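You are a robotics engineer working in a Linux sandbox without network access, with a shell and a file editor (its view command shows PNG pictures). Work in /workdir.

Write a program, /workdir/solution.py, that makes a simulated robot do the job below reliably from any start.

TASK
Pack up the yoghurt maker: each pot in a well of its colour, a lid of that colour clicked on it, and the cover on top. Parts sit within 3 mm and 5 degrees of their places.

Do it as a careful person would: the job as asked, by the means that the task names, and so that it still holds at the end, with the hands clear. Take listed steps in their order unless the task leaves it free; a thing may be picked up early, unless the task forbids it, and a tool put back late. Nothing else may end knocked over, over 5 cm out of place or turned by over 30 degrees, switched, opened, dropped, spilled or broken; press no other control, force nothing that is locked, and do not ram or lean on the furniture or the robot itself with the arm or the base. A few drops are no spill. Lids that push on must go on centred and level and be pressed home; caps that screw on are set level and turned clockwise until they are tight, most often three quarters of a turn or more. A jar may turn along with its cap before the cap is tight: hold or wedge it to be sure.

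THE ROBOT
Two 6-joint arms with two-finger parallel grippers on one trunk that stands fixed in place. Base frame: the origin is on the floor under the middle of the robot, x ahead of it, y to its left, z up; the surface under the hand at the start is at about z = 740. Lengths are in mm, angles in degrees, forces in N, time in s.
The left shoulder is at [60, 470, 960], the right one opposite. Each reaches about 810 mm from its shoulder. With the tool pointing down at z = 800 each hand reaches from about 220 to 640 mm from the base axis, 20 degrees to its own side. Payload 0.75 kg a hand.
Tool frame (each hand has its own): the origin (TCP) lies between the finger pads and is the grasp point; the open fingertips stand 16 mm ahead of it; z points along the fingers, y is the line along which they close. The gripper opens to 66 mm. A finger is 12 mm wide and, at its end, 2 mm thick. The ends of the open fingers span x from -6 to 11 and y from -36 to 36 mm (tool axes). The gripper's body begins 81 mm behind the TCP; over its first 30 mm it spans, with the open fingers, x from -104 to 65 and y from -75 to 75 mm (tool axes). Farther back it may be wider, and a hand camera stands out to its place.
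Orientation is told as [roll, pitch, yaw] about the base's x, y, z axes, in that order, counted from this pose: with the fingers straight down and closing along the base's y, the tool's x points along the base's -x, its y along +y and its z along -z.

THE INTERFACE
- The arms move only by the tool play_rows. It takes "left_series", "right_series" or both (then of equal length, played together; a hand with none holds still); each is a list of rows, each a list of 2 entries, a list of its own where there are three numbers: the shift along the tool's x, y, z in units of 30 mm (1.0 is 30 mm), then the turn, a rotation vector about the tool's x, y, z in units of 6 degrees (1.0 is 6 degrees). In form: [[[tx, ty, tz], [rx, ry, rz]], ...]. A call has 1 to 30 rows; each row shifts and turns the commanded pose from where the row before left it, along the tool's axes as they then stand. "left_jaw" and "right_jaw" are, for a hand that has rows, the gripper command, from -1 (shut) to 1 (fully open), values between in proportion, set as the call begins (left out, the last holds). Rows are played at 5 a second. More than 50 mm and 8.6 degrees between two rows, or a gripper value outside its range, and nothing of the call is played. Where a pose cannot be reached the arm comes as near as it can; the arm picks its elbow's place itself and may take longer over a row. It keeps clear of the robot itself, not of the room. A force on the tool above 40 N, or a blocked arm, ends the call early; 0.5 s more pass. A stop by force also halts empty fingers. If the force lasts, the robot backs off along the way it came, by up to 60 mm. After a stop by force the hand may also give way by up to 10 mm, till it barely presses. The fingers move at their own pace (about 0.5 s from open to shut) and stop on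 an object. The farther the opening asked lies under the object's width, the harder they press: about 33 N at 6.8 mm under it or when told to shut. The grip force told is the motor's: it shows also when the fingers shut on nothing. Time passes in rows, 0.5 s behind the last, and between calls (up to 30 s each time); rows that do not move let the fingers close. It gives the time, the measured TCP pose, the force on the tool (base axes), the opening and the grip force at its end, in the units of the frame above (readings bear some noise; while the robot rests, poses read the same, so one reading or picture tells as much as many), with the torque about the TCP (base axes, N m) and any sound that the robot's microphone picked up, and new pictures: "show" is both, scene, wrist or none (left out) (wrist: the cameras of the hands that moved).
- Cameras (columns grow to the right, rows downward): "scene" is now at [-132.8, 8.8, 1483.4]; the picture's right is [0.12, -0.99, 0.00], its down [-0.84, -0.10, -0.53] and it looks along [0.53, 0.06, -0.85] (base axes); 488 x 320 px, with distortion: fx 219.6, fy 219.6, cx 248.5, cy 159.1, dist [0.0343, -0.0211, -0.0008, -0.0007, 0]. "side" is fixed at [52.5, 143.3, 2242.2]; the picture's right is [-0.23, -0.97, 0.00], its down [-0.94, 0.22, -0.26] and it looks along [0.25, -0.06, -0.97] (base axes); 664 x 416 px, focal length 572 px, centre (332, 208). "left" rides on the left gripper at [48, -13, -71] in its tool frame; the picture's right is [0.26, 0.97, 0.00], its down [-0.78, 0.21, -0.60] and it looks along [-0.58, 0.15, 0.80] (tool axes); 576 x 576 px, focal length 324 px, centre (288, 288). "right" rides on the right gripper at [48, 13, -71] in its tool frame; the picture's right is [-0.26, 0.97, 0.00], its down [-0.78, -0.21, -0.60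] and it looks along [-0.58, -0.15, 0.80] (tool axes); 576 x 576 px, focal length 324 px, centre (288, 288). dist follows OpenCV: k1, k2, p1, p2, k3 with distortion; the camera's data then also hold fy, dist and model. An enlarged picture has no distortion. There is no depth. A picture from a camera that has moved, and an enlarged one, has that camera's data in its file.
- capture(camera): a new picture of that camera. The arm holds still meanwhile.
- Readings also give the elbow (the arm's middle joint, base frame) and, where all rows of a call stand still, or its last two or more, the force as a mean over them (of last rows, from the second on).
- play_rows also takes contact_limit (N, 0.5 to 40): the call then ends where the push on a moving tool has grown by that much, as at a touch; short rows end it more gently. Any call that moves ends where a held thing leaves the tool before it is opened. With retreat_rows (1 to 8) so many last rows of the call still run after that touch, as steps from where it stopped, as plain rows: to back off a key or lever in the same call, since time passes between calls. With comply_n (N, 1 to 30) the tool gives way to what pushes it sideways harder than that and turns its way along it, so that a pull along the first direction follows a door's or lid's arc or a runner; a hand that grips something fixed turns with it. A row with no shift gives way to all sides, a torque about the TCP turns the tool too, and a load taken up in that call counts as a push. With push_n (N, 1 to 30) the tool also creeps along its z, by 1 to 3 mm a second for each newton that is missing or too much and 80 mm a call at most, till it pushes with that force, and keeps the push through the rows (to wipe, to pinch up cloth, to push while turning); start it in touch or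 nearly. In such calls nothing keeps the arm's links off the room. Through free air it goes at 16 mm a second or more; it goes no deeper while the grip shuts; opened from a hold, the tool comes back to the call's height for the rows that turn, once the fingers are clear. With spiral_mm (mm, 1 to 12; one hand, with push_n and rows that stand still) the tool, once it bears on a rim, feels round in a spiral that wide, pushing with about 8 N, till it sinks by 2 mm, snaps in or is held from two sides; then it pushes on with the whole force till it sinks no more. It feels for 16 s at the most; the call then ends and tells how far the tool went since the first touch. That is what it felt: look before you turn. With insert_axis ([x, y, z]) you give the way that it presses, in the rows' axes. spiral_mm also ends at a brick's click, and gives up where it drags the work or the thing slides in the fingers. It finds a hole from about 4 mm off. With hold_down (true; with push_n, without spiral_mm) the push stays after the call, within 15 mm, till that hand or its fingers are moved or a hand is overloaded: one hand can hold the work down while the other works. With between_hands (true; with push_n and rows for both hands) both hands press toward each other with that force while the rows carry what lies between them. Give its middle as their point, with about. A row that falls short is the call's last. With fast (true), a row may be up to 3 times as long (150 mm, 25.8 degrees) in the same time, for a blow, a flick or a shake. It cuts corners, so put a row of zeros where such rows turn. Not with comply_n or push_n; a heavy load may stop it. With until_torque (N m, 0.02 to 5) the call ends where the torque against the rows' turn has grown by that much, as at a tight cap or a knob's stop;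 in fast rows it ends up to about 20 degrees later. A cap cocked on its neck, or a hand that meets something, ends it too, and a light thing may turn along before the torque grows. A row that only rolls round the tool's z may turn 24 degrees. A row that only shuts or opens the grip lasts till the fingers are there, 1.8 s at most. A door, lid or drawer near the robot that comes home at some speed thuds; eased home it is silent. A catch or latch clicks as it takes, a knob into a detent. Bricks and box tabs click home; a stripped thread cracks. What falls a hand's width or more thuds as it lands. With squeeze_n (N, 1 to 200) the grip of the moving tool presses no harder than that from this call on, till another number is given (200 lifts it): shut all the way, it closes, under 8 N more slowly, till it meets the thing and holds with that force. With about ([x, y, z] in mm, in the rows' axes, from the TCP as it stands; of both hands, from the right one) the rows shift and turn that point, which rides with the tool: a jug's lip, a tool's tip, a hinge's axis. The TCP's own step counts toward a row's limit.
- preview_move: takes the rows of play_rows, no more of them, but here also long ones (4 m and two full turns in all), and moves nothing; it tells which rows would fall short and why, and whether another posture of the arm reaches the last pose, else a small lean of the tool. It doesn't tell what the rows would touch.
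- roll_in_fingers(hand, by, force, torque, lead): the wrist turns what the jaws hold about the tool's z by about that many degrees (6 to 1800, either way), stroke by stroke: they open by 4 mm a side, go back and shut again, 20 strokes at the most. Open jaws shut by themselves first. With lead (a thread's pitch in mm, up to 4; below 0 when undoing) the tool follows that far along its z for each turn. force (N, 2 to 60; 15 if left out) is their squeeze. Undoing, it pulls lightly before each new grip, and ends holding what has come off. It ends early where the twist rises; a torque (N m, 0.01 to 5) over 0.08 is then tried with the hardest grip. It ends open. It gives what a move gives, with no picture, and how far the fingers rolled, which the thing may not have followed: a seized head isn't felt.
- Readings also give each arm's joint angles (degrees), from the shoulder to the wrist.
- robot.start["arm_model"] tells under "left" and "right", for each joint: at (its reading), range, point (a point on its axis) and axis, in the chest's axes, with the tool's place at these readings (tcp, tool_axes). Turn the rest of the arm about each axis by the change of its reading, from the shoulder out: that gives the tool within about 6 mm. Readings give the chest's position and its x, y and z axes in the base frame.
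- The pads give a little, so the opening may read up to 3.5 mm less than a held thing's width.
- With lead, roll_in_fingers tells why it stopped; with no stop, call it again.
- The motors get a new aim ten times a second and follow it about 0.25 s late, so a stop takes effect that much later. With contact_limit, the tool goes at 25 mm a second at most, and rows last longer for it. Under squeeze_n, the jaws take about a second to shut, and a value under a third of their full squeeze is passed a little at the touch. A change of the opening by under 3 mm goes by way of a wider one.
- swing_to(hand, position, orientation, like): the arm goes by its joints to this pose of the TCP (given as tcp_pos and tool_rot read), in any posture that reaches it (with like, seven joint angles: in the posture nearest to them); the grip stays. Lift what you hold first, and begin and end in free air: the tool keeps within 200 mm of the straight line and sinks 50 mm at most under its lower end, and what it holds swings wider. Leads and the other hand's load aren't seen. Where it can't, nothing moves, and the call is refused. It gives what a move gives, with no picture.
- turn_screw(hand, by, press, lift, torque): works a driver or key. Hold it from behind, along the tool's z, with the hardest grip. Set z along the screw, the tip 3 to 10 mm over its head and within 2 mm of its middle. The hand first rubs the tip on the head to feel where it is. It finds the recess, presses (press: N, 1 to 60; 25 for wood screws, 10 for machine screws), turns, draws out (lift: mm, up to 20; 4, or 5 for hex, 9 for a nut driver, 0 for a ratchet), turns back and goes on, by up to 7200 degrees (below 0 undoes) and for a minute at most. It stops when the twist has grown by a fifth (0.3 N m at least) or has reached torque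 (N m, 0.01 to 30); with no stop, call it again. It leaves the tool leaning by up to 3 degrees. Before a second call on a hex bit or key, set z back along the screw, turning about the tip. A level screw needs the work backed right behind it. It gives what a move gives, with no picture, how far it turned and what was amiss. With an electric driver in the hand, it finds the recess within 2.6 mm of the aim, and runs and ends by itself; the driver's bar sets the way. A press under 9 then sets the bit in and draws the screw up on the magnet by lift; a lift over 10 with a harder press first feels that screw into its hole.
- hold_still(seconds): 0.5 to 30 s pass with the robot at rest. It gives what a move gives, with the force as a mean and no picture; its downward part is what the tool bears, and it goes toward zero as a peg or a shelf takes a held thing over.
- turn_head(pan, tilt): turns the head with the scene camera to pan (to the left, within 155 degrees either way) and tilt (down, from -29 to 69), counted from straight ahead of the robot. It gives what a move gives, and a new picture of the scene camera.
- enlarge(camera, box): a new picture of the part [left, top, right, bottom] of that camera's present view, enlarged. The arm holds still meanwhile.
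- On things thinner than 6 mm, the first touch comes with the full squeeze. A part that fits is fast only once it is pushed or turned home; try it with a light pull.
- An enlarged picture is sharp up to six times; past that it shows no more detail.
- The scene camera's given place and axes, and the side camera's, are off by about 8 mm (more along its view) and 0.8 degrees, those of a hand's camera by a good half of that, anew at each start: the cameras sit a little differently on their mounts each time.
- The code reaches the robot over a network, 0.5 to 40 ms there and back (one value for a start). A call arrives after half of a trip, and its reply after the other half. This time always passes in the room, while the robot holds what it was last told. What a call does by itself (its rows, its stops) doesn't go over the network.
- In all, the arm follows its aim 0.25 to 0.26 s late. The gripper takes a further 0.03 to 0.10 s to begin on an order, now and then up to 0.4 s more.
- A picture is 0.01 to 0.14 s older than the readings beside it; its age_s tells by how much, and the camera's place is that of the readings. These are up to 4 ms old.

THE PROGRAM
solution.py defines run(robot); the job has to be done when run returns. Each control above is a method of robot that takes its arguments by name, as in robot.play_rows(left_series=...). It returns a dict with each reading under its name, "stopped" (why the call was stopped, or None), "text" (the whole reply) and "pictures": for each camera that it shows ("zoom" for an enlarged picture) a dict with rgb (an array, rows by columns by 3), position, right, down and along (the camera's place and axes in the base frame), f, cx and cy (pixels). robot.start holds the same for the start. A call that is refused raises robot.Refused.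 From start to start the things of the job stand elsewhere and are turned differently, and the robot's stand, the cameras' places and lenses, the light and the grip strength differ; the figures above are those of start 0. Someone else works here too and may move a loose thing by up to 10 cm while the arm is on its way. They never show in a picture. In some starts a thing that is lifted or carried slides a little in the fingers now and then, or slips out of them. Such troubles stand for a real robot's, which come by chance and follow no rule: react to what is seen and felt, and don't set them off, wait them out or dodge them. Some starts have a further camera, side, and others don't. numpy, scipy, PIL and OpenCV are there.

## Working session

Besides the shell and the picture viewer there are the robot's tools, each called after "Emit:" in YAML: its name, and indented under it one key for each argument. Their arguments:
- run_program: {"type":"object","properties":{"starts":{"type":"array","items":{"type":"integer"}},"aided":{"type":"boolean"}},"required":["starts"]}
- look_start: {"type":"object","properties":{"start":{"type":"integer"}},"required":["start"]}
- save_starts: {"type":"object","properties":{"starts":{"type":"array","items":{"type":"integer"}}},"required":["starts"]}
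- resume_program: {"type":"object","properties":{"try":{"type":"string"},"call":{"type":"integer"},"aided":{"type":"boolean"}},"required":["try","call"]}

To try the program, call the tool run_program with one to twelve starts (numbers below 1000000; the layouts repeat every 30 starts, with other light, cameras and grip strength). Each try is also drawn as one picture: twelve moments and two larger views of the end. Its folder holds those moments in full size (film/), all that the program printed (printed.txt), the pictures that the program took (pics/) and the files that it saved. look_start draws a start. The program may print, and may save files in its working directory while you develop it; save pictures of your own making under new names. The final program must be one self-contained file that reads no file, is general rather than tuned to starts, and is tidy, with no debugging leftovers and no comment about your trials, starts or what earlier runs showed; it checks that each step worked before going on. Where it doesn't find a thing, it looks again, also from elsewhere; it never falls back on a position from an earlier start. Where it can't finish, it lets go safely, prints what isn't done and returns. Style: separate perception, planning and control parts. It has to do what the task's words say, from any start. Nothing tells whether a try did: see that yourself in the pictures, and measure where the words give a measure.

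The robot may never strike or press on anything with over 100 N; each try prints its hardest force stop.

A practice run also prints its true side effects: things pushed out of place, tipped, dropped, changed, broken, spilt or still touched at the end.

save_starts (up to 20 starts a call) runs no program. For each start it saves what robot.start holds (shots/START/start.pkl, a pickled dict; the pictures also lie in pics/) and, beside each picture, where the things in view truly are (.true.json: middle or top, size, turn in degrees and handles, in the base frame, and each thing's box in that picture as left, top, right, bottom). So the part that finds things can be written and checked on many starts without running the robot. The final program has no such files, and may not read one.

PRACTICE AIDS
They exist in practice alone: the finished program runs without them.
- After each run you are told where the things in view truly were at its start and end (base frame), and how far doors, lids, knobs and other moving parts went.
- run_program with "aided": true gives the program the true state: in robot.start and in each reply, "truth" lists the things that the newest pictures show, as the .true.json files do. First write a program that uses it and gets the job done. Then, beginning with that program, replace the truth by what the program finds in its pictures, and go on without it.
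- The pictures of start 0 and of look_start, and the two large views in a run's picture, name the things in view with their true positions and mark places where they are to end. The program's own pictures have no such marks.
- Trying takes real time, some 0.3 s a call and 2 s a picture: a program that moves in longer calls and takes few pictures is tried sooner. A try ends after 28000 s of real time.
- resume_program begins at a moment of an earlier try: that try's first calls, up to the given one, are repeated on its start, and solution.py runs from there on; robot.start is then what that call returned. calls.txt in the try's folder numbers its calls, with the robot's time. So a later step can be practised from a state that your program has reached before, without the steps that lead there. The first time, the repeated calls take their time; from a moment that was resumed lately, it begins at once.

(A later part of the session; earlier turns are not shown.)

```bash
cd /workdir && ls -la && wc -l src/* && cat build.py full.py L
```

```text
total 184
drwxr-xr-x  9 agent agent  4096 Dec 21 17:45 .
drwxr-xr-x 22 root  root   4096 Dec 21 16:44 ..
-rw-r--r--  1 agent agent    41 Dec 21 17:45 .gitignore
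-rwxr-xr-x  1 agent agent   122 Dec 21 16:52 L
-rw-r--r--  1 agent agent   881 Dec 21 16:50 build.py
-rw-r--r--  1 agent agent   116 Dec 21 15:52 env.sh
-rw-r--r--  1 agent agent  1507 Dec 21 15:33 exp1.py
-rw-r--r--  1 agent agent   891 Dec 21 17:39 exp10.py
-rw-r--r--  1 agent agent  1252 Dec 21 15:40 exp2.py
-rw-r--r--  1 agent agent  1334 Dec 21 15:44 exp3.py
-rw-r--r--  1 agent agent   500 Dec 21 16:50 exp4.py
-rw-r--r--  1 agent agent  1666 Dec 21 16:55 exp5.py
-rw-r--r--  1 agent agent  1148 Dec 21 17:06 exp6.py
-rw-r--r--  1 agent agent  1393 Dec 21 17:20 exp7.py
-rw-r--r--  1 agent agent   929 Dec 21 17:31 exp8.py
-rw-r--r--  1 agent agent   951 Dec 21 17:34 exp9.py
-rw-r--r--  1 agent agent   208 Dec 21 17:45 full.py
drwxr-xr-x  2 agent agent  4096 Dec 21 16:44 pics
drwxr-xr-x 19 agent agent  4096 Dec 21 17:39 runs
drwxr-xr-x 32 agent agent  4096 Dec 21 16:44 shots
-rw-r--r--  1 agent agent 84510 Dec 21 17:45 solution.py
drwxr-xr-x  2 agent agent  4096 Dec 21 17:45 src
drwxr-xr-x  3 agent agent  4096 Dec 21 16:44 start0
drwxr-xr-x  2 agent agent  4096 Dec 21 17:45 tools
drwxr-xr-x  2 agent agent  4096 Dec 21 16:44 views
  146 src/a_geometry.py
  215 src/b_shapes.py
  246 src/c_percep.py
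  300 src/c_world.py
  239 src/d_plan.py
  176 src/e_control.py
  146 src/f_watch.py
  153 src/g_handle.py
   61 src/h_job.py
   41 src/z_dev.py
 1723 total
"""build.py [exp file] [try call]: dev build; build.py final: the program alone"""
import sys,glob,re,pickle,base64
src=''.join(open(f).read() for f in sorted(glob.glob('src/[a-h]_*.py')))
def records(run):
    with open(f'runs/{run}/rec.pkl','rb') as h:
        while True:
            try: yield pickle.load(h)
            except EOFError: return
if __name__=='__main__':
    a=sys.argv[1:]; res=''
    if len(a)>1:
        n=int(a[2]); st=pickle.load(open(f"shots/{int(a[1].split('start')[1].split('_')[0])%30}/start.pkl",'rb'))
        for p in st['pictures'].values(): p['rgb']=None
        state=[e for e in records(a[1]) if e['n']==n+1][0]['state']; res=base64.b64encode(pickle.dumps((n,st,state))).decode()
    open('solution.py','w').write(src+open('src/z_dev.py').read()+f'RESUME={res!r}\n'+open(a[0]).read())
    compile(open('solution.py').read(),'solution.py','exec')
def run(robot):
    j=make_job(robot)
    try:
        if not RESUME: j.watcher.begin()
        LOG(len(j.world.things),'things',j.world.complete)
        j.work()
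    except Exception: LOG(_tb.format_exc())
#!/bin/bash
# L [glob]: the log of the newest run
cat $(ls -d /workdir/runs/*${1}* | tail -1)/log.txt | cut -c1-${2:-200}
```

```bash
cd /workdir && cat src/a_geometry.py src/b_shapes.py src/c_percep.py
```

```text
"""Packs up the yoghurt maker: pots into wells of their colour, lids clicked on, cover on top.

Parts: geometry, perception, calibration, planning, control, and the job that ties them together.
Lengths are in mm. Poses are 4x4 matrices. Joint angles and planning angles are in degrees.
"""
from collections import namedtuple
from dataclasses import dataclass

import cv2
import numpy as np
from scipy.optimize import least_squares, lsq_linear
from scipy.spatial.transform import Rotation

# ======================================================================================
# Geometry
# ======================================================================================

UP = np.array([0.0, 0.0, 1.0])
FINGERS_DOWN = np.diag([-1.0, 1.0, -1.0])


def rot(axis, degrees):
    """Rotation matrix, or a stack of them, about axis 0, 1 or 2."""
    angle = np.radians(np.asarray(degrees, float))
    i, j = (axis + 1) % 3, (axis + 2) % 3
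    matrix = np.zeros(angle.shape + (3, 3))
    matrix[..., axis, axis] = 1
    matrix[..., i, i] = matrix[..., j, j] = np.cos(angle)
    matrix[..., j, i] = np.sin(angle)
    matrix[..., i, j] = -np.sin(angle)
    return matrix


def frame(rotation=np.eye(3), position=(0, 0, 0)):
    rotation, position = np.asarray(rotation, float), np.asarray(position, float)
    pose = np.zeros(np.broadcast_shapes(rotation.shape[:-2], position.shape[:-1]) + (4, 4))
    pose[..., :3, :3] = rotation
    pose[..., :3, 3] = position
    pose[..., 3, 3] = 1
    return pose


def inverse(pose):
    return np.linalg.inv(pose)


def apply(pose, points):
    """Points (n x 3) carried by a pose or by a stack of poses."""
    points = np.asarray(points, float)
    shift = pose[..., :3, 3] if points.ndim == 1 else pose[..., None, :3, 3]
    return points @ np.swapaxes(pose[..., :3, :3], -1, -2) + shift


def shifted(pose, shift):
    return frame(pose[..., :3, :3], pose[..., :3, 3] + shift)


def swung(pose, rotation, point):
    """The pose turned about one of its own points."""
    return pose @ frame(rotation, point - rotation @ point)


def twist_to_pose(twist):
    """A twist is a rotation vector in degrees followed by a shift."""
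    return frame(cv2.Rodrigues(np.radians(twist[:3]))[0], twist[3:])


def pose_to_twist(pose):
    return np.r_[Rotation.from_matrix(pose[:3, :3]).as_rotvec(degrees=True), pose[:3, 3]]


def norm(vectors):
    return np.linalg.norm(vectors, axis=-1)


def unit(vectors):
    return vectors / (norm(vectors)[..., None] + 1e-12)


def angle_between(a, b):
    return float(np.degrees(np.arccos(np.clip(unit(a) @ unit(b), -1, 1))))


def turn_onto(a, b):
    """The least rotation that takes direction a to direction b."""
    return cv2.Rodrigues(unit(np.cross(a, b)) * np.radians(angle_between(a, b)))[0]


def heading_of(vector):
    return np.degrees(np.arctan2(vector[..., 1], vector[..., 0]))


def grid(*axes):
    return np.stack(np.meshgrid(*axes, indexing="ij"), axis=-1).reshape(-1, len(axes)).astype(float)


def spokes(count):
    angle = np.linspace(0, 2 * np.pi, count, endpoint=False)
    return np.c_[np.cos(angle), np.sin(angle), np.zeros(count)]


class Kinematics:
    """Closed-form kinematics of one arm, with its dimensions taken from the robot's own model."""

    def __init__(self, start, side):
        model = start["arm_model"][side]
        point = np.array(model["point"])
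        upper_arm = point[3] - point[1]
        self.sign = np.sign(model["axis"][0][2])
        self.shoulder = point[1] + np.round(start["chest position"])
        self.upper = norm(upper_arm)
        self.fore = norm(point[5] - point[3])
        self.hand = norm(model["tcp"] - point[5])
        ahead = upper_arm @ rot(2, self.sign * model["at"][0])[:, 0]
        self.crank = np.degrees(np.arctan2(ahead, upper_arm[2])) - model["at"][1]
        self.limits = np.delete(np.array(model["range"]), 2, axis=0)

    def forward(self, q):
        q = np.moveaxis(np.asarray(q, float), -1, 0)
        waist = rot(2, self.sign * q[0])
        forearm = waist @ rot(1, q[1] + q[2])
        tool = forearm @ rot(2, self.sign * q[3]) @ rot(1, q[4]) @ rot(2, self.sign * q[5])
        elbow = self.shoulder + (waist @ rot(1, q[1] + self.crank))[..., 2] * self.upper
        return frame(tool, elbow + forearm[..., 2] * self.fore + tool[..., 2] * self.hand)

    def wrist(self, pose):
        """The wrist's centre, counted from the shoulder."""
        return pose[..., :3, 3] - pose[..., :3, 2] * self.hand - self.shoulder

    def inverse(self, pose):
        wrist = self.wrist(pose)
        cosine = (norm(wrist) ** 2 - self.upper ** 2 - self.fore ** 2) / (2 * self.upper * self.fore)
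        bend = np.arccos(np.clip(cosine, -1, 1))
        lean = (np.arctan2(norm(wrist[..., :2]), wrist[..., 2])
                - np.arctan2(self.fore * np.sin(bend), self.upper + self.fore * np.cos(bend)))
        waist, lean, bend = heading_of(wrist), np.degrees(lean), np.degrees(bend)
        rest = np.swapaxes(rot(2, waist) @ rot(1, lean + bend), -1, -2) @ pose[..., :3, :3]
        return np.stack([self.sign * waist, lean - self.crank, bend + self.crank,
                         self.sign * heading_of(rest[..., 2]),
                         np.degrees(np.arccos(np.clip(rest[..., 2, 2], -1, 1))),
                         self.sign * heading_of(rest[..., 2, :] * [-1, 1, 1])], axis=-1)

    def bearing(self, point):
        return heading_of(np.asarray(point)[..., :2] - self.shoulder[:2])


# ======================================================================================
# Shapes. Each part's frame stands in the middle of its underside, z up.
# ======================================================================================

COLOURS = ("red", "yellow", "blue")
RED, YELLOW, BLUE, WHITE, DARK = range(5)
TABLE_Z = 740.0

POT_RADIUS, POT_HEIGHT, POT_SHOULDER = 27.0, 69.0, 60.0
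NECK_RADIUS, MOUTH_RADIUS, NECK_CHAMFER = 24.2, 20.5, 1.2
LID_RADIUS, LID_HEIGHT, LID_ROUNDING = 28.5, 14.5, 0.8
LID_SEAT_Z = 60.5
BASE_SIZE = np.array([244.0, 186.0, 54.0])
DECK_Z, RING_Z, WELL_FLOOR_Z, SLEEVE_Z = 45.7, 47.3, 21.5, 20.0
RING_RADIUS, WELL_RADIUS = 33.0, 28.45
WELLS = np.array([[70.0, 39, 0], [0, 39, 0], [-70, 39, 0], [70, -39, 0], [0, -39, 0], [-70, -39, 0]])
WELL_COLOURS = (YELLOW, RED, BLUE, BLUE, YELLOW, RED)
COVER_SIZE = np.array([234.0, 176.0, 64.2])
HANDLE_SIZE, HANDLE_ROUNDING = np.array([49.7, 13.8, 19.8]), 2.9
BOARD_SIZE = np.array([290.0, 290.0, 8.0])
OPEN_GAP, FINGERTIP_Z = 66.0, 16.08
GRIP_POINT = np.array([2.5, 0, 8])  # the middle of the pads, in the tool frame


class Cylinder(namedtuple("Cylinder", "radius bottom top")):
    def distance(self, points):
        return distance_outside(np.stack([norm(points[..., :2]) - self.radius,
                                          np.maximum(self.bottom - points[..., 2], points[..., 2] - self.top)], -1))

    def hides(self, points, eye, margin):
        ray = points - eye
        rise = np.where(abs(ray[:, 2]) < 1e-6, 1e-6, ray[:, 2])
        enter, leave = np.sort([(self.bottom - margin - eye[2]) / rise, (self.top + margin - eye[2]) / rise], axis=0)
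        enter, leave = np.maximum(enter, 0), np.minimum(leave, 1)
        nearest = np.clip(-(ray[:, :2] @ eye[:2]) / ((ray[:, :2] ** 2).sum(1) + 1e-9), enter, leave)
        return (enter < leave) & (norm(eye[:2] + ray[:, :2] * nearest[:, None]) < self.radius + margin)

    def corners(self):
        return np.vstack([spokes(16) * self.radius + z * UP for z in (self.bottom, self.top)])


class Box(namedtuple("Box", "low high")):
    @classmethod
    def standing(cls, size, z=0.0):
        return cls(size * [-0.5, -0.5, 0] + z * UP, size * [0.5, 0.5, 1] + z * UP)

    def distance(self, points):
        return distance_outside(np.maximum(self.low - points, points - self.high))

    def hides(self, points, eye, margin):
        ray = points - eye
        ray = np.where(abs(ray) < 1e-6, 1e-6, ray)
        enter, leave = np.sort([(self.low - margin - eye) / ray, (self.high + margin - eye) / ray], axis=0)
        return np.maximum(enter.max(1), 0) < np.minimum(leave.min(1), 1)

    def corners(self):
        return grid(*zip(self.low, self.high))


def distance_outside(excess):
    return norm(np.maximum(excess, 0)) + np.minimum(excess.max(-1), 0)


def finger_section(gap, back):
    """Lowest and highest corner of a finger's cross-section, this far back from its tip."""
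    taper = min(back, 60)
    return (np.array([-1.3 - 0.343 * taper, gap / 2, FINGERTIP_Z - back]),
            np.array([7.9 + 0.171 * taper, gap / 2 + 2.8 + 0.522 * taper, FINGERTIP_Z - back]))


def hand_points(gap):
    """Points on the fingers, the gripper's body and its camera, in the tool frame."""
    sections = (finger_section(gap, back) for back in (0, 6, 12, 19, 27, 38, 55, 75))
    finger = np.vstack([grid(np.linspace(low[0], high[0], 3), [low[1], high[1]], [low[2]]) for low, high in sections])
    body = [grid(np.linspace(-30, 30, 3), np.linspace(-75, 75, 6), [-81]),
            grid([-104, -70, 65], [-32, 0, 32], [-81, -115]), grid([40, 62], [-25, 0, 25], [-66]),
            grid([-45, 45], [-40, 0, 40], [-150, -200])]
    return np.vstack([finger, finger * [1, -1, 1], *body])


def finger_boxes(gap):
    boxes = []
    for front, back in ((0, 12), (12, 27), (27, 50), (50, 95)):
        low, high = finger_section(gap, back)
        high[2] = FINGERTIP_Z - front
        boxes += [Box(low, high), Box(np.array([low[0], -high[1], low[2]]), np.array([high[0], -low[1], high[2]]))]
    return boxes


# Points on edges between one of a part's colours and something else: where each lies, the way the
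# edge runs, the way that leads out of the colour, the colour, and how far the edge is trusted.
Marks = namedtuple("Marks", "point along out colour trust")


def join(many):
    return Marks(*(np.concatenate(field) for field in zip(*many)))


def choose(marks, which):
    return Marks(*(field[which] for field in marks))


def reverse(marks):
    return marks._replace(out=-marks.out)


def line_marks(points, along, out, colour):
    ones = np.ones((len(points), 1))
    return Marks(points, ones * along, ones * out, np.full(len(points), colour), ones[:, 0])


def circle_marks(radius, z, colour, count=72):
    radial = spokes(count)
    return line_marks(radial * radius + z * UP, np.cross(UP, radial), radial, colour)


def outline_marks(profile, eye, colour):
    """Outline of a convex turned solid; the profile lists (radius, z) from the bottom up."""
    profile = np.array(profile, float)
    step = np.diff(profile, axis=0)
    normals = np.vstack([[0, -1], unit(step[:, ::-1] * [1, -1]), [0, 1]])
    found = []
    for k, (radius, z) in enumerate(profile):
        ring = circle_marks(radius, z, colour)
        below, above = (ring.out * n[0] + n[1] * UP for n in normals[k:k + 2])
        sight = eye - ring.point
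        on_outline = ((below * sight).sum(1) > 0) != ((above * sight).sum(1) > 0)
        found.append(choose(ring._replace(out=below + above), on_outline))
        if k < len(step) and step[k, 0] == 0 and norm(eye[:2]) > radius:
            heights = np.arange(z + 1, z + step[k, 1], 2.5)[:, None]
            for side in (-1, 1):
                out = rot(2, heading_of(eye) + side * np.degrees(np.arccos(radius / norm(eye[:2]))))[:, 0]
                found.append(line_marks(out * radius + heights * UP, UP, out, colour))
    return join(found)


def radius_at(z, eye, points):
    """How far from the axis the lines of sight through these points cross the height z."""
    drop = points[:, 2:] - eye[2]
    return norm((eye + (points - eye) * (z - eye[2]) / np.where(abs(drop) < 1e-6, 1e-6, drop))[:, :2])


def hole_marks(radius, bottom, top, eye, colour):
    """Outline of what shows through a round hole."""
    rims = [(circle_marks(radius, z, colour), other) for z, other in ((top, bottom), (bottom, top))]
    return join([choose(rim, radius_at(other, eye, rim.point) < radius - 0.3) for rim, other in rims])


def pot_marks(eye, colour):
    """The glossy wall mirrors its surroundings near its outline, so the rim's edges count for more."""
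    body = outline_marks([(POT_RADIUS - 1.5, 0), (POT_RADIUS, 1.5), (POT_RADIUS, POT_SHOULDER)], eye, colour)
    body = body._replace(trust=np.where(body.point[:, 2] < POT_SHOULDER, 0.02, 1.0))
    neck = outline_marks([(NECK_RADIUS, POT_SHOULDER), (NECK_RADIUS, POT_HEIGHT - NECK_CHAMFER),
                          (NECK_RADIUS - NECK_CHAMFER, POT_HEIGHT)], eye, colour)
    behind_neck = Cylinder(NECK_RADIUS, POT_SHOULDER + 1, POT_HEIGHT - 1).hides(body.point, eye, 1)
    on_shoulder = radius_at(POT_SHOULDER, eye, neck.point) < POT_RADIUS - 1
    return join([choose(body, ~behind_neck), reverse(choose(neck, on_shoulder)),
                 reverse(circle_marks(MOUTH_RADIUS, POT_HEIGHT, WHITE, 96))])


def lid_marks(eye, colour):
    arc = np.radians([0, 30, 60, 90])
    corner = np.c_[LID_RADIUS - LID_ROUNDING * (1 - np.cos(arc)), LID_HEIGHT - LID_ROUNDING * (1 - np.sin(arc))]
    return outline_marks([(LID_RADIUS, 0), *corner], eye, colour)


def base_marks(eye, _):
    found = []
    for well, colour in zip(WELLS, WELL_COLOURS):
        ring = join([outline_marks([(RING_RADIUS, DECK_Z), (RING_RADIUS, RING_Z)], eye - well, colour),
                     reverse(hole_marks(WELL_RADIUS, SLEEVE_Z, RING_Z, eye - well, colour))])
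        found.append(ring._replace(point=ring.point + well))
    return join(found)


def cover_marks(eye, colour):
    """Outline of the cover's handle, a box with rounded edges."""
    middle = (COVER_SIZE[2] + HANDLE_SIZE[2] / 2) * UP
    half, axes, found = HANDLE_SIZE / 2 - HANDLE_ROUNDING, np.eye(3), []
    for k in range(3):
        run = np.linspace(-half[k], half[k], int(half[k]) + 6)[:, None] * axes[k]
        for a, b in ((s * axes[k - 1], t * axes[k - 2]) for s in (-1, 1) for t in (-1, 1)):
            core = middle + (a + b) * half
            sight = (eye - core) * (1 - axes[k])
            if (sight @ a > 0) != (sight @ b > 0):
                out = unit(np.cross(axes[k], sight))
                out = out * np.sign(out @ (a + b))
                found.append(line_marks(core + run + out * HANDLE_ROUNDING, axes[k], out, colour))
    return join(found)


def finger_marks(_, colour):
    """The outline of the open fingers as the hand's camera sees it, in the tool frame."""
    half, back, found = OPEN_GAP / 2, np.linspace(2, 32, 30)[:, None], []
    for mirror in ([1, 1, 1], [1, -1, 1]):
        for start, along, run, out in (([7.91, half + 2.8], [0.171, 0.522, -1], back, [0, 1, 1]),
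                                       ([-1.26, half - 0.22], [-0.343, 0.09, -1], back, [-1, -1, 0]),
                                       ([0.5, half], [1, 0, 0], back[::2] / 6, [0, -1, 1])):
            points = np.r_[start, FINGERTIP_Z] + run * along
            found.append(line_marks(points * mirror, np.multiply(along, mirror), np.multiply(out, mirror), colour))
    return join(found)


Shape = namedtuple("Shape", "marks height solids")
SHAPES = {
    "pot": Shape(pot_marks, POT_HEIGHT,
                 [Cylinder(POT_RADIUS, 0, POT_SHOULDER), Cylinder(NECK_RADIUS, POT_SHOULDER, POT_HEIGHT)]),
    "lid": Shape(lid_marks, LID_HEIGHT, [Cylinder(LID_RADIUS, 0, LID_HEIGHT)]),
    "base": Shape(base_marks, RING_Z, [Box.standing(BASE_SIZE)]),
    "cover": Shape(cover_marks, COVER_SIZE[2] + HANDLE_SIZE[2],
                   [Box.standing(COVER_SIZE), Box.standing(HANDLE_SIZE, COVER_SIZE[2])]),
    "fingers": Shape(finger_marks, 0, []),
}


# ======================================================================================
# Perception: pictures, and parts fitted to their edges
# ======================================================================================

HUES = np.array([[0.62, -0.21], [0.48, 0.115], [-0.52, 0.02]])
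WORK_AREA = np.array([[210.0, -700], [820, 1000]])
OVERHEAD_MM = 1.25

# A part's fitted pose and the weight matrix of that fit; the share of its edges that was open to
# view, and the share of these that was found.
Sighting = namedtuple("Sighting", "pose weight shown support")


def sample(image, pixels):
    flat = pixels.reshape(-1, pixels.shape[-2], 2).astype(np.float32)
    values = cv2.remap(image, flat, None, cv2.INTER_LINEAR, borderMode=cv2.BORDER_REPLICATE)
    return values.reshape(pixels.shape[:-1] + image.shape[2:])


def chroma(rgb, floor):
    total = rgb.sum(-1) + floor
    return (rgb[..., 0] - rgb[..., 2]) / total, (rgb[..., 1] - (rgb[..., 0] + rgb[..., 2]) / 2) / total


def falling(lines):
    return (lines[:, 4:-12] - lines[:, 12:-4] + lines[:, 6:-10] - lines[:, 10:-6]) / 2


def told_pose(picture):
    axes = np.array([picture["right"], picture["down"], picture["along"]]).T
    return frame(Rotation.from_matrix(axes).as_matrix(), picture["position"])


class Lens:
    """A pinhole camera at a pose."""

    def __init__(self, picture, pose):
        self.pose, self.focal = pose, picture["f"]
        self.centre = np.array([picture["cx"], picture["cy"]]) - 0.5
        self.size = np.array(picture["rgb"].shape[1::-1])

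    @property
    def eye(self):
        return self.pose[:3, 3]

    @property
    def matrix(self):
        """Takes directions in the world to homogeneous pixels."""
        return np.c_[np.eye(3, 2) * self.focal, np.r_[self.centre, 1]] @ self.pose[:3, :3].T

    def project(self, points):
        """Pixels of points given in the camera's frame."""
        return points[..., :2] / np.maximum(points[..., 2:], 1e-3) * self.focal + self.centre

    def pixels(self, points):
        return self.project(apply(inverse(self.pose), points))

    def at_height(self, pixels, z):
        ray = np.insert((pixels - self.centre) / self.focal, 2, 1, axis=-1) @ self.pose[:3, :3].T
        return self.eye + ray * (z - self.eye[2]) / np.minimum(ray[..., 2:], -1e-3)

    def holds(self, pixels, margin=4):
        return ((pixels > margin) & (pixels < self.size - 1 - margin)).all(-1)

    def normals(self, pose, marks):
        """Pixels of the marks of a part at this pose in the camera's frame, and the way out of each edge."""
        pixels = self.project(apply(pose, marks.point))
        along, out = (self.project(apply(pose, marks.point + 0.1 * way)) - pixels for way in (marks.along, marks.out))
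        normal = unit(along[:, ::-1] * [1, -1])
        return pixels, normal * np.sign((normal * out).sum(1))[:, None]


class View(Lens):
    """A white-balanced picture with a map of how strongly each colour shows."""

    def __init__(self, picture, pose):
        super().__init__(picture, pose)
        rgb = picture["rgb"].astype(np.float32)
        self.image = rgb / self._white(rgb)
        smooth = cv2.GaussianBlur(self.image, (0, 0), 0.7)
        warm, green = chroma(smooth, 0.12)
        self.maps = []
        for hue in HUES:
            way = unit(hue).astype(np.float32)
            along, across = warm * way[0] + green * way[1], abs(green * way[0] - warm * way[1])
            strength = np.clip((along / float(norm(hue)) - 0.15) / 0.5, 0, 1)
            self.maps.append(strength * np.clip((0.3 * along + 0.02 - across) / 0.04, 0, 1))
        palest, brightest = smooth.min(2), smooth.max(2)
        self.maps.append(1.5 * palest / (cv2.dilate(palest, np.ones((17, 17))) + 0.1))
        self.maps.append(np.clip((0.45 - brightest) / 0.3, 0, 1))
        self.green = (green > 0.05) & (abs(warm) < 0.15) & (brightest > 0.2)

    @staticmethod
    def _white(rgb):
        pixels = rgb[::3, ::3].reshape(-1, 3)
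        warm, green = chroma(pixels, 1)
        grey = pixels[(abs(warm - 0.03) < 0.2) & (abs(green) < 0.035) & (pixels.sum(1) > 90)]
        if len(grey) < 0.01 * len(pixels):
            return np.float32(np.percentile(pixels, 95) + 1)
        return np.median(grey[grey.sum(1) >= np.median(grey.sum(1))], axis=0)

    def edges(self, pixels, normals, colours, reach, glare):
        """Seeks along each normal where its colour, or glare on it, ends; gives the places and which were found."""
        steps = np.arange(-reach - 4, reach + 4.01, 0.5)
        lines = pixels[:, None] + normals[:, None] * steps[:, None]
        level = np.zeros(lines.shape[:2], np.float32)
        for colour in np.unique(colours):
            level[colours == colour] = sample(self.maps[colour], lines[colours == colour])
        fall = falling(level)
        if glare:
            dimming = falling(sample(self.image, lines)).max(2) * (sample(self.maps[DARK], lines[:, 14:-2]) < 0.5)
            fall = np.maximum(fall, 0.45 * np.tanh(dimming / 0.3))
        best = np.argmax(fall * np.exp(-0.5 * (steps[8:-8] / (1.2 * reach)) ** 2), axis=1)
        offset, span = steps[8:-8][best], np.arange(-2.5, 2.51, 0.5)
        for _ in range(2):
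            rgb = sample(self.image, pixels[:, None] + normals[:, None] * (offset[:, None] + span)[..., None])
            inside, outside = rgb[:, :2].mean(1, keepdims=True), rgb[:, -2:].mean(1, keepdims=True)
            contrast = inside - outside
            share = np.clip(((rgb - outside) * contrast).sum(2) / ((contrast ** 2).sum(2) + 1e-6), 0, 1)
            offset = offset + np.clip((share[:, 1:] + share[:, :-1]).sum(1) / 4 - 2.5, -1.5, 1.5)
        found = pixels + normals * offset[:, None]
        return found, (fall[np.arange(len(best)), best] > 0.33) & self.holds(found)


def overhead(pictures, pose):
    """Joins pictures taken from one pose into a view of the work area that looks straight down."""
    eye = pose[:3, 3]
    width, height = (np.ptp(WORK_AREA, axis=0)[::-1] / OVERHEAD_MM + 120).astype(int)
    centre = np.array([width, height]) / 2 - (eye[:2] - WORK_AREA.mean(0))[::-1] / OVERHEAD_MM
    total = np.full((height, width, 4), 1e-6, np.float32)
    joined = {"rgb": total, "f": (eye[2] - TABLE_Z) / OVERHEAD_MM, "cx": centre[0], "cy": centre[1]}
    down = Lens(joined, frame([[0, -1, 0], [-1, 0, 0], [0, 0, -1]], eye))
    for picture in pictures:
        lens = Lens(picture, pose @ inverse(told_pose(pictures[0])) @ told_pose(picture))
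        across, along = (np.clip(np.minimum(np.arange(n), np.arange(n)[::-1]), 0, 20) for n in lens.size)
        weighted = np.float32(np.insert(picture["rgb"], 3, 1, axis=2) * np.minimum.outer(along, across)[..., None])
        total += cv2.warpPerspective(weighted, down.matrix @ inverse(lens.matrix), (width, height))
    return View({**joined, "rgb": total[..., :3] / (total[..., 3:] + 1e-3)}, down.pose)


def marks_in_view(lens, kind, colour, pose, hidden):
    """The marks that a camera can see of a part at this pose in its frame, and the trust in all of them."""
    marks = SHAPES[kind].marks(inverse(pose)[:3, 3], colour)
    points = apply(pose, marks.point)
    shows = lens.holds(lens.project(points)) & (points[:, 2] > 20)
    if hidden and shows.any():
        shows &= ~hidden(apply(lens.pose, points), lens.eye)
    return choose(marks, shows), marks.trust.sum()


def fit(view, kind, colour, guess, spread, reach, hidden=None):
    """Fits a part's edges to a view, from a guessed pose in the world.

    spread is the guess's uncertainty as a twist about the part's top, reach how far to seek (mm),
    and hidden(points, eye) tells which points of the world other things hide.
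    """
    height = SHAPES[kind].height
    start = pose = inverse(view.pose) @ guess
    about_top = np.eye(6)
    about_top[3, 1], about_top[4, 0] = np.radians([height, -height])
    prior = about_top.T @ np.diag(1 / np.asarray(spread, float) ** 2) @ about_top
    scale = view.focal / max(apply(pose, height * UP)[2], 40)
    reach, last = max(reach * scale, 4), False
    while not last:
        last, reach = reach <= 3, max(round(reach), 3)
        marks, whole = marks_in_view(view, kind, colour, pose, hidden)
        if len(marks.point) < 12:
            return Sighting(guess, None, 0, 0)
        pixels, normals = view.normals(pose, marks)
        edges, found = view.edges(pixels, normals, marks.colour, reach, glare=kind in ("lid", "cover"))
        beyond = np.where(found[:, None], edges, pixels) + np.where(marks.colour == WHITE, -2, 4)[:, None] * normals
        clear = sample(view.maps[DARK], beyond) < 0.85
        shown = marks.trust[clear].sum()
        points, trust, edges, normals = (field[found & clear] for field in (marks.point, marks.trust, edges, normals))
        if len(points) < 12:
            return Sighting(guess, None, shown / whole, 0)
        noise = np.hypot(0.3, 0.1 * scale) * np.sqrt(max(1, len(points) / 25))
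        for _ in range(5):
            seen = apply(pose, points)
            miss = ((view.project(seen) - edges) * normals).sum(1)
            slope = np.c_[normals, -(normals * seen[:, :2]).sum(1) / seen[:, 2]] * view.focal / seen[:, 2:]
            slope = slope @ pose[:3, :3]
            jacobian = np.c_[np.radians(np.cross(points, slope)), slope]
            share = trust / (1 + (miss / (reach / 4)) ** 2) ** 2 / (noise * reach / 3) ** 2
            weight = jacobian.T @ (jacobian * share[:, None])
            pull = jacobian.T @ (miss * share) + prior @ pose_to_twist(inverse(start) @ pose)
            pose = pose @ twist_to_pose(-np.linalg.solve(weight + prior, pull))
        reach *= 0.62
    matched = trust[abs(miss) < max(1.0, 0.5 * scale)].sum()
    return Sighting(view.pose @ pose, weight, shown / whole, matched / shown)


def align(view, kind, colour, guess, reach, hidden=None):
    """Slides a guessed pose across the line of sight, by up to reach, to where its edges match best."""
    pose = inverse(view.pose) @ guess
    depth = apply(pose, SHAPES[kind].height * UP)[2]
    marks, _ = marks_in_view(view, kind, colour, pose, hidden)
    if depth < 30 or len(marks.point) < 12:
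        return guess
    marks = choose(marks, slice(None, None, 1 + len(marks.point) // 120))
    pixels, normals = view.normals(pose, marks)
    scale = view.focal / depth
    band = max(1.5, 1.3 * scale)
    steps = np.arange(-reach * scale, reach * scale + band / 2, band * 0.7)
    shifts = grid(steps, steps)[:, None]
    score = -0.03 * marks.trust.sum() * (norm(shifts[:, 0]) / (reach * scale)) ** 2
    for colour in np.unique(marks.colour):
        some = marks.colour == colour
        places = shifts + pixels[some]
        inside, outside = (sample(view.maps[colour], places + way * band * normals[some]) for way in (-1, 1))
        score += ((inside - outside) * view.holds(places, 0)) @ np.maximum(marks.trust[some], 0.5)
    shift = view.pose[:3, :3] @ np.r_[shifts[score.argmax(), 0] / scale, 0]
    return shifted(guess, shift)


def find_base(view, hidden=None):
    """Searches an overhead view for the pattern of coloured rings."""
    step, z = 3.0, TABLE_Z + RING_Z
    xs, ys = (np.arange(low, high, step) for low, high in WORK_AREA.T)
    pixels = view.pixels(grid(xs, ys, [z])).reshape(len(xs), len(ys), 2)
    radius = norm(grid(range(-14, 15), range(-14, 15))).reshape(29, 29) * step
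    ring, around = abs(radius - 30) < 3.5, abs(radius - 38.5) < 3
    kernel = (ring / ring.sum() - around / around.sum()).astype(np.float32)
    rings = [np.pad(cv2.filter2D(sample(tint, pixels), -1, kernel), 30) for tint in view.maps[:3]]
    best = (0, 0, 0)
    for yaw in range(0, 360, 3):
        starts = np.round(WELLS @ rot(2, yaw).T / step).astype(int) + 30
        score = sum(rings[colour][i:i + len(xs), j:j + len(ys)] for (i, j, _), colour in zip(starts, WELL_COLOURS))
        best = max(best, (score.max(), score.argmax(), yaw))
    guess = frame(rot(2, best[2]), [xs[best[1] // len(ys)], ys[best[1] % len(ys)], TABLE_Z])
    return fit(view, "base", None, guess, [0.5, 0.5, 5, 8, 8, 3], 6, hidden)


def find_boards(view):
    """The green boards in an overhead view, each as a pose and a box."""
    mask = cv2.morphologyEx(view.green.astype(np.uint8), cv2.MORPH_OPEN, np.ones((5, 5)))
    mask = cv2.morphologyEx(mask, cv2.MORPH_CLOSE, np.ones((21, 21)))
    boards = []
    for outline in cv2.findContours(mask, cv2.RETR_EXTERNAL, cv2.CHAIN_APPROX_SIMPLE)[0]:
        if cv2.contourArea(outline) * OVERHEAD_MM ** 2 > 0.15 * BOARD_SIZE[:2].prod():
            points = view.at_height(outline[:, 0], TABLE_Z + BOARD_SIZE[2])
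            middle, size, yaw = cv2.minAreaRect(points[:, :2].astype(np.float32))
            boards.append((frame(rot(2, yaw), [*middle, TABLE_Z]), Box.standing(np.r_[size, BOARD_SIZE[2]])))
    return boards
```

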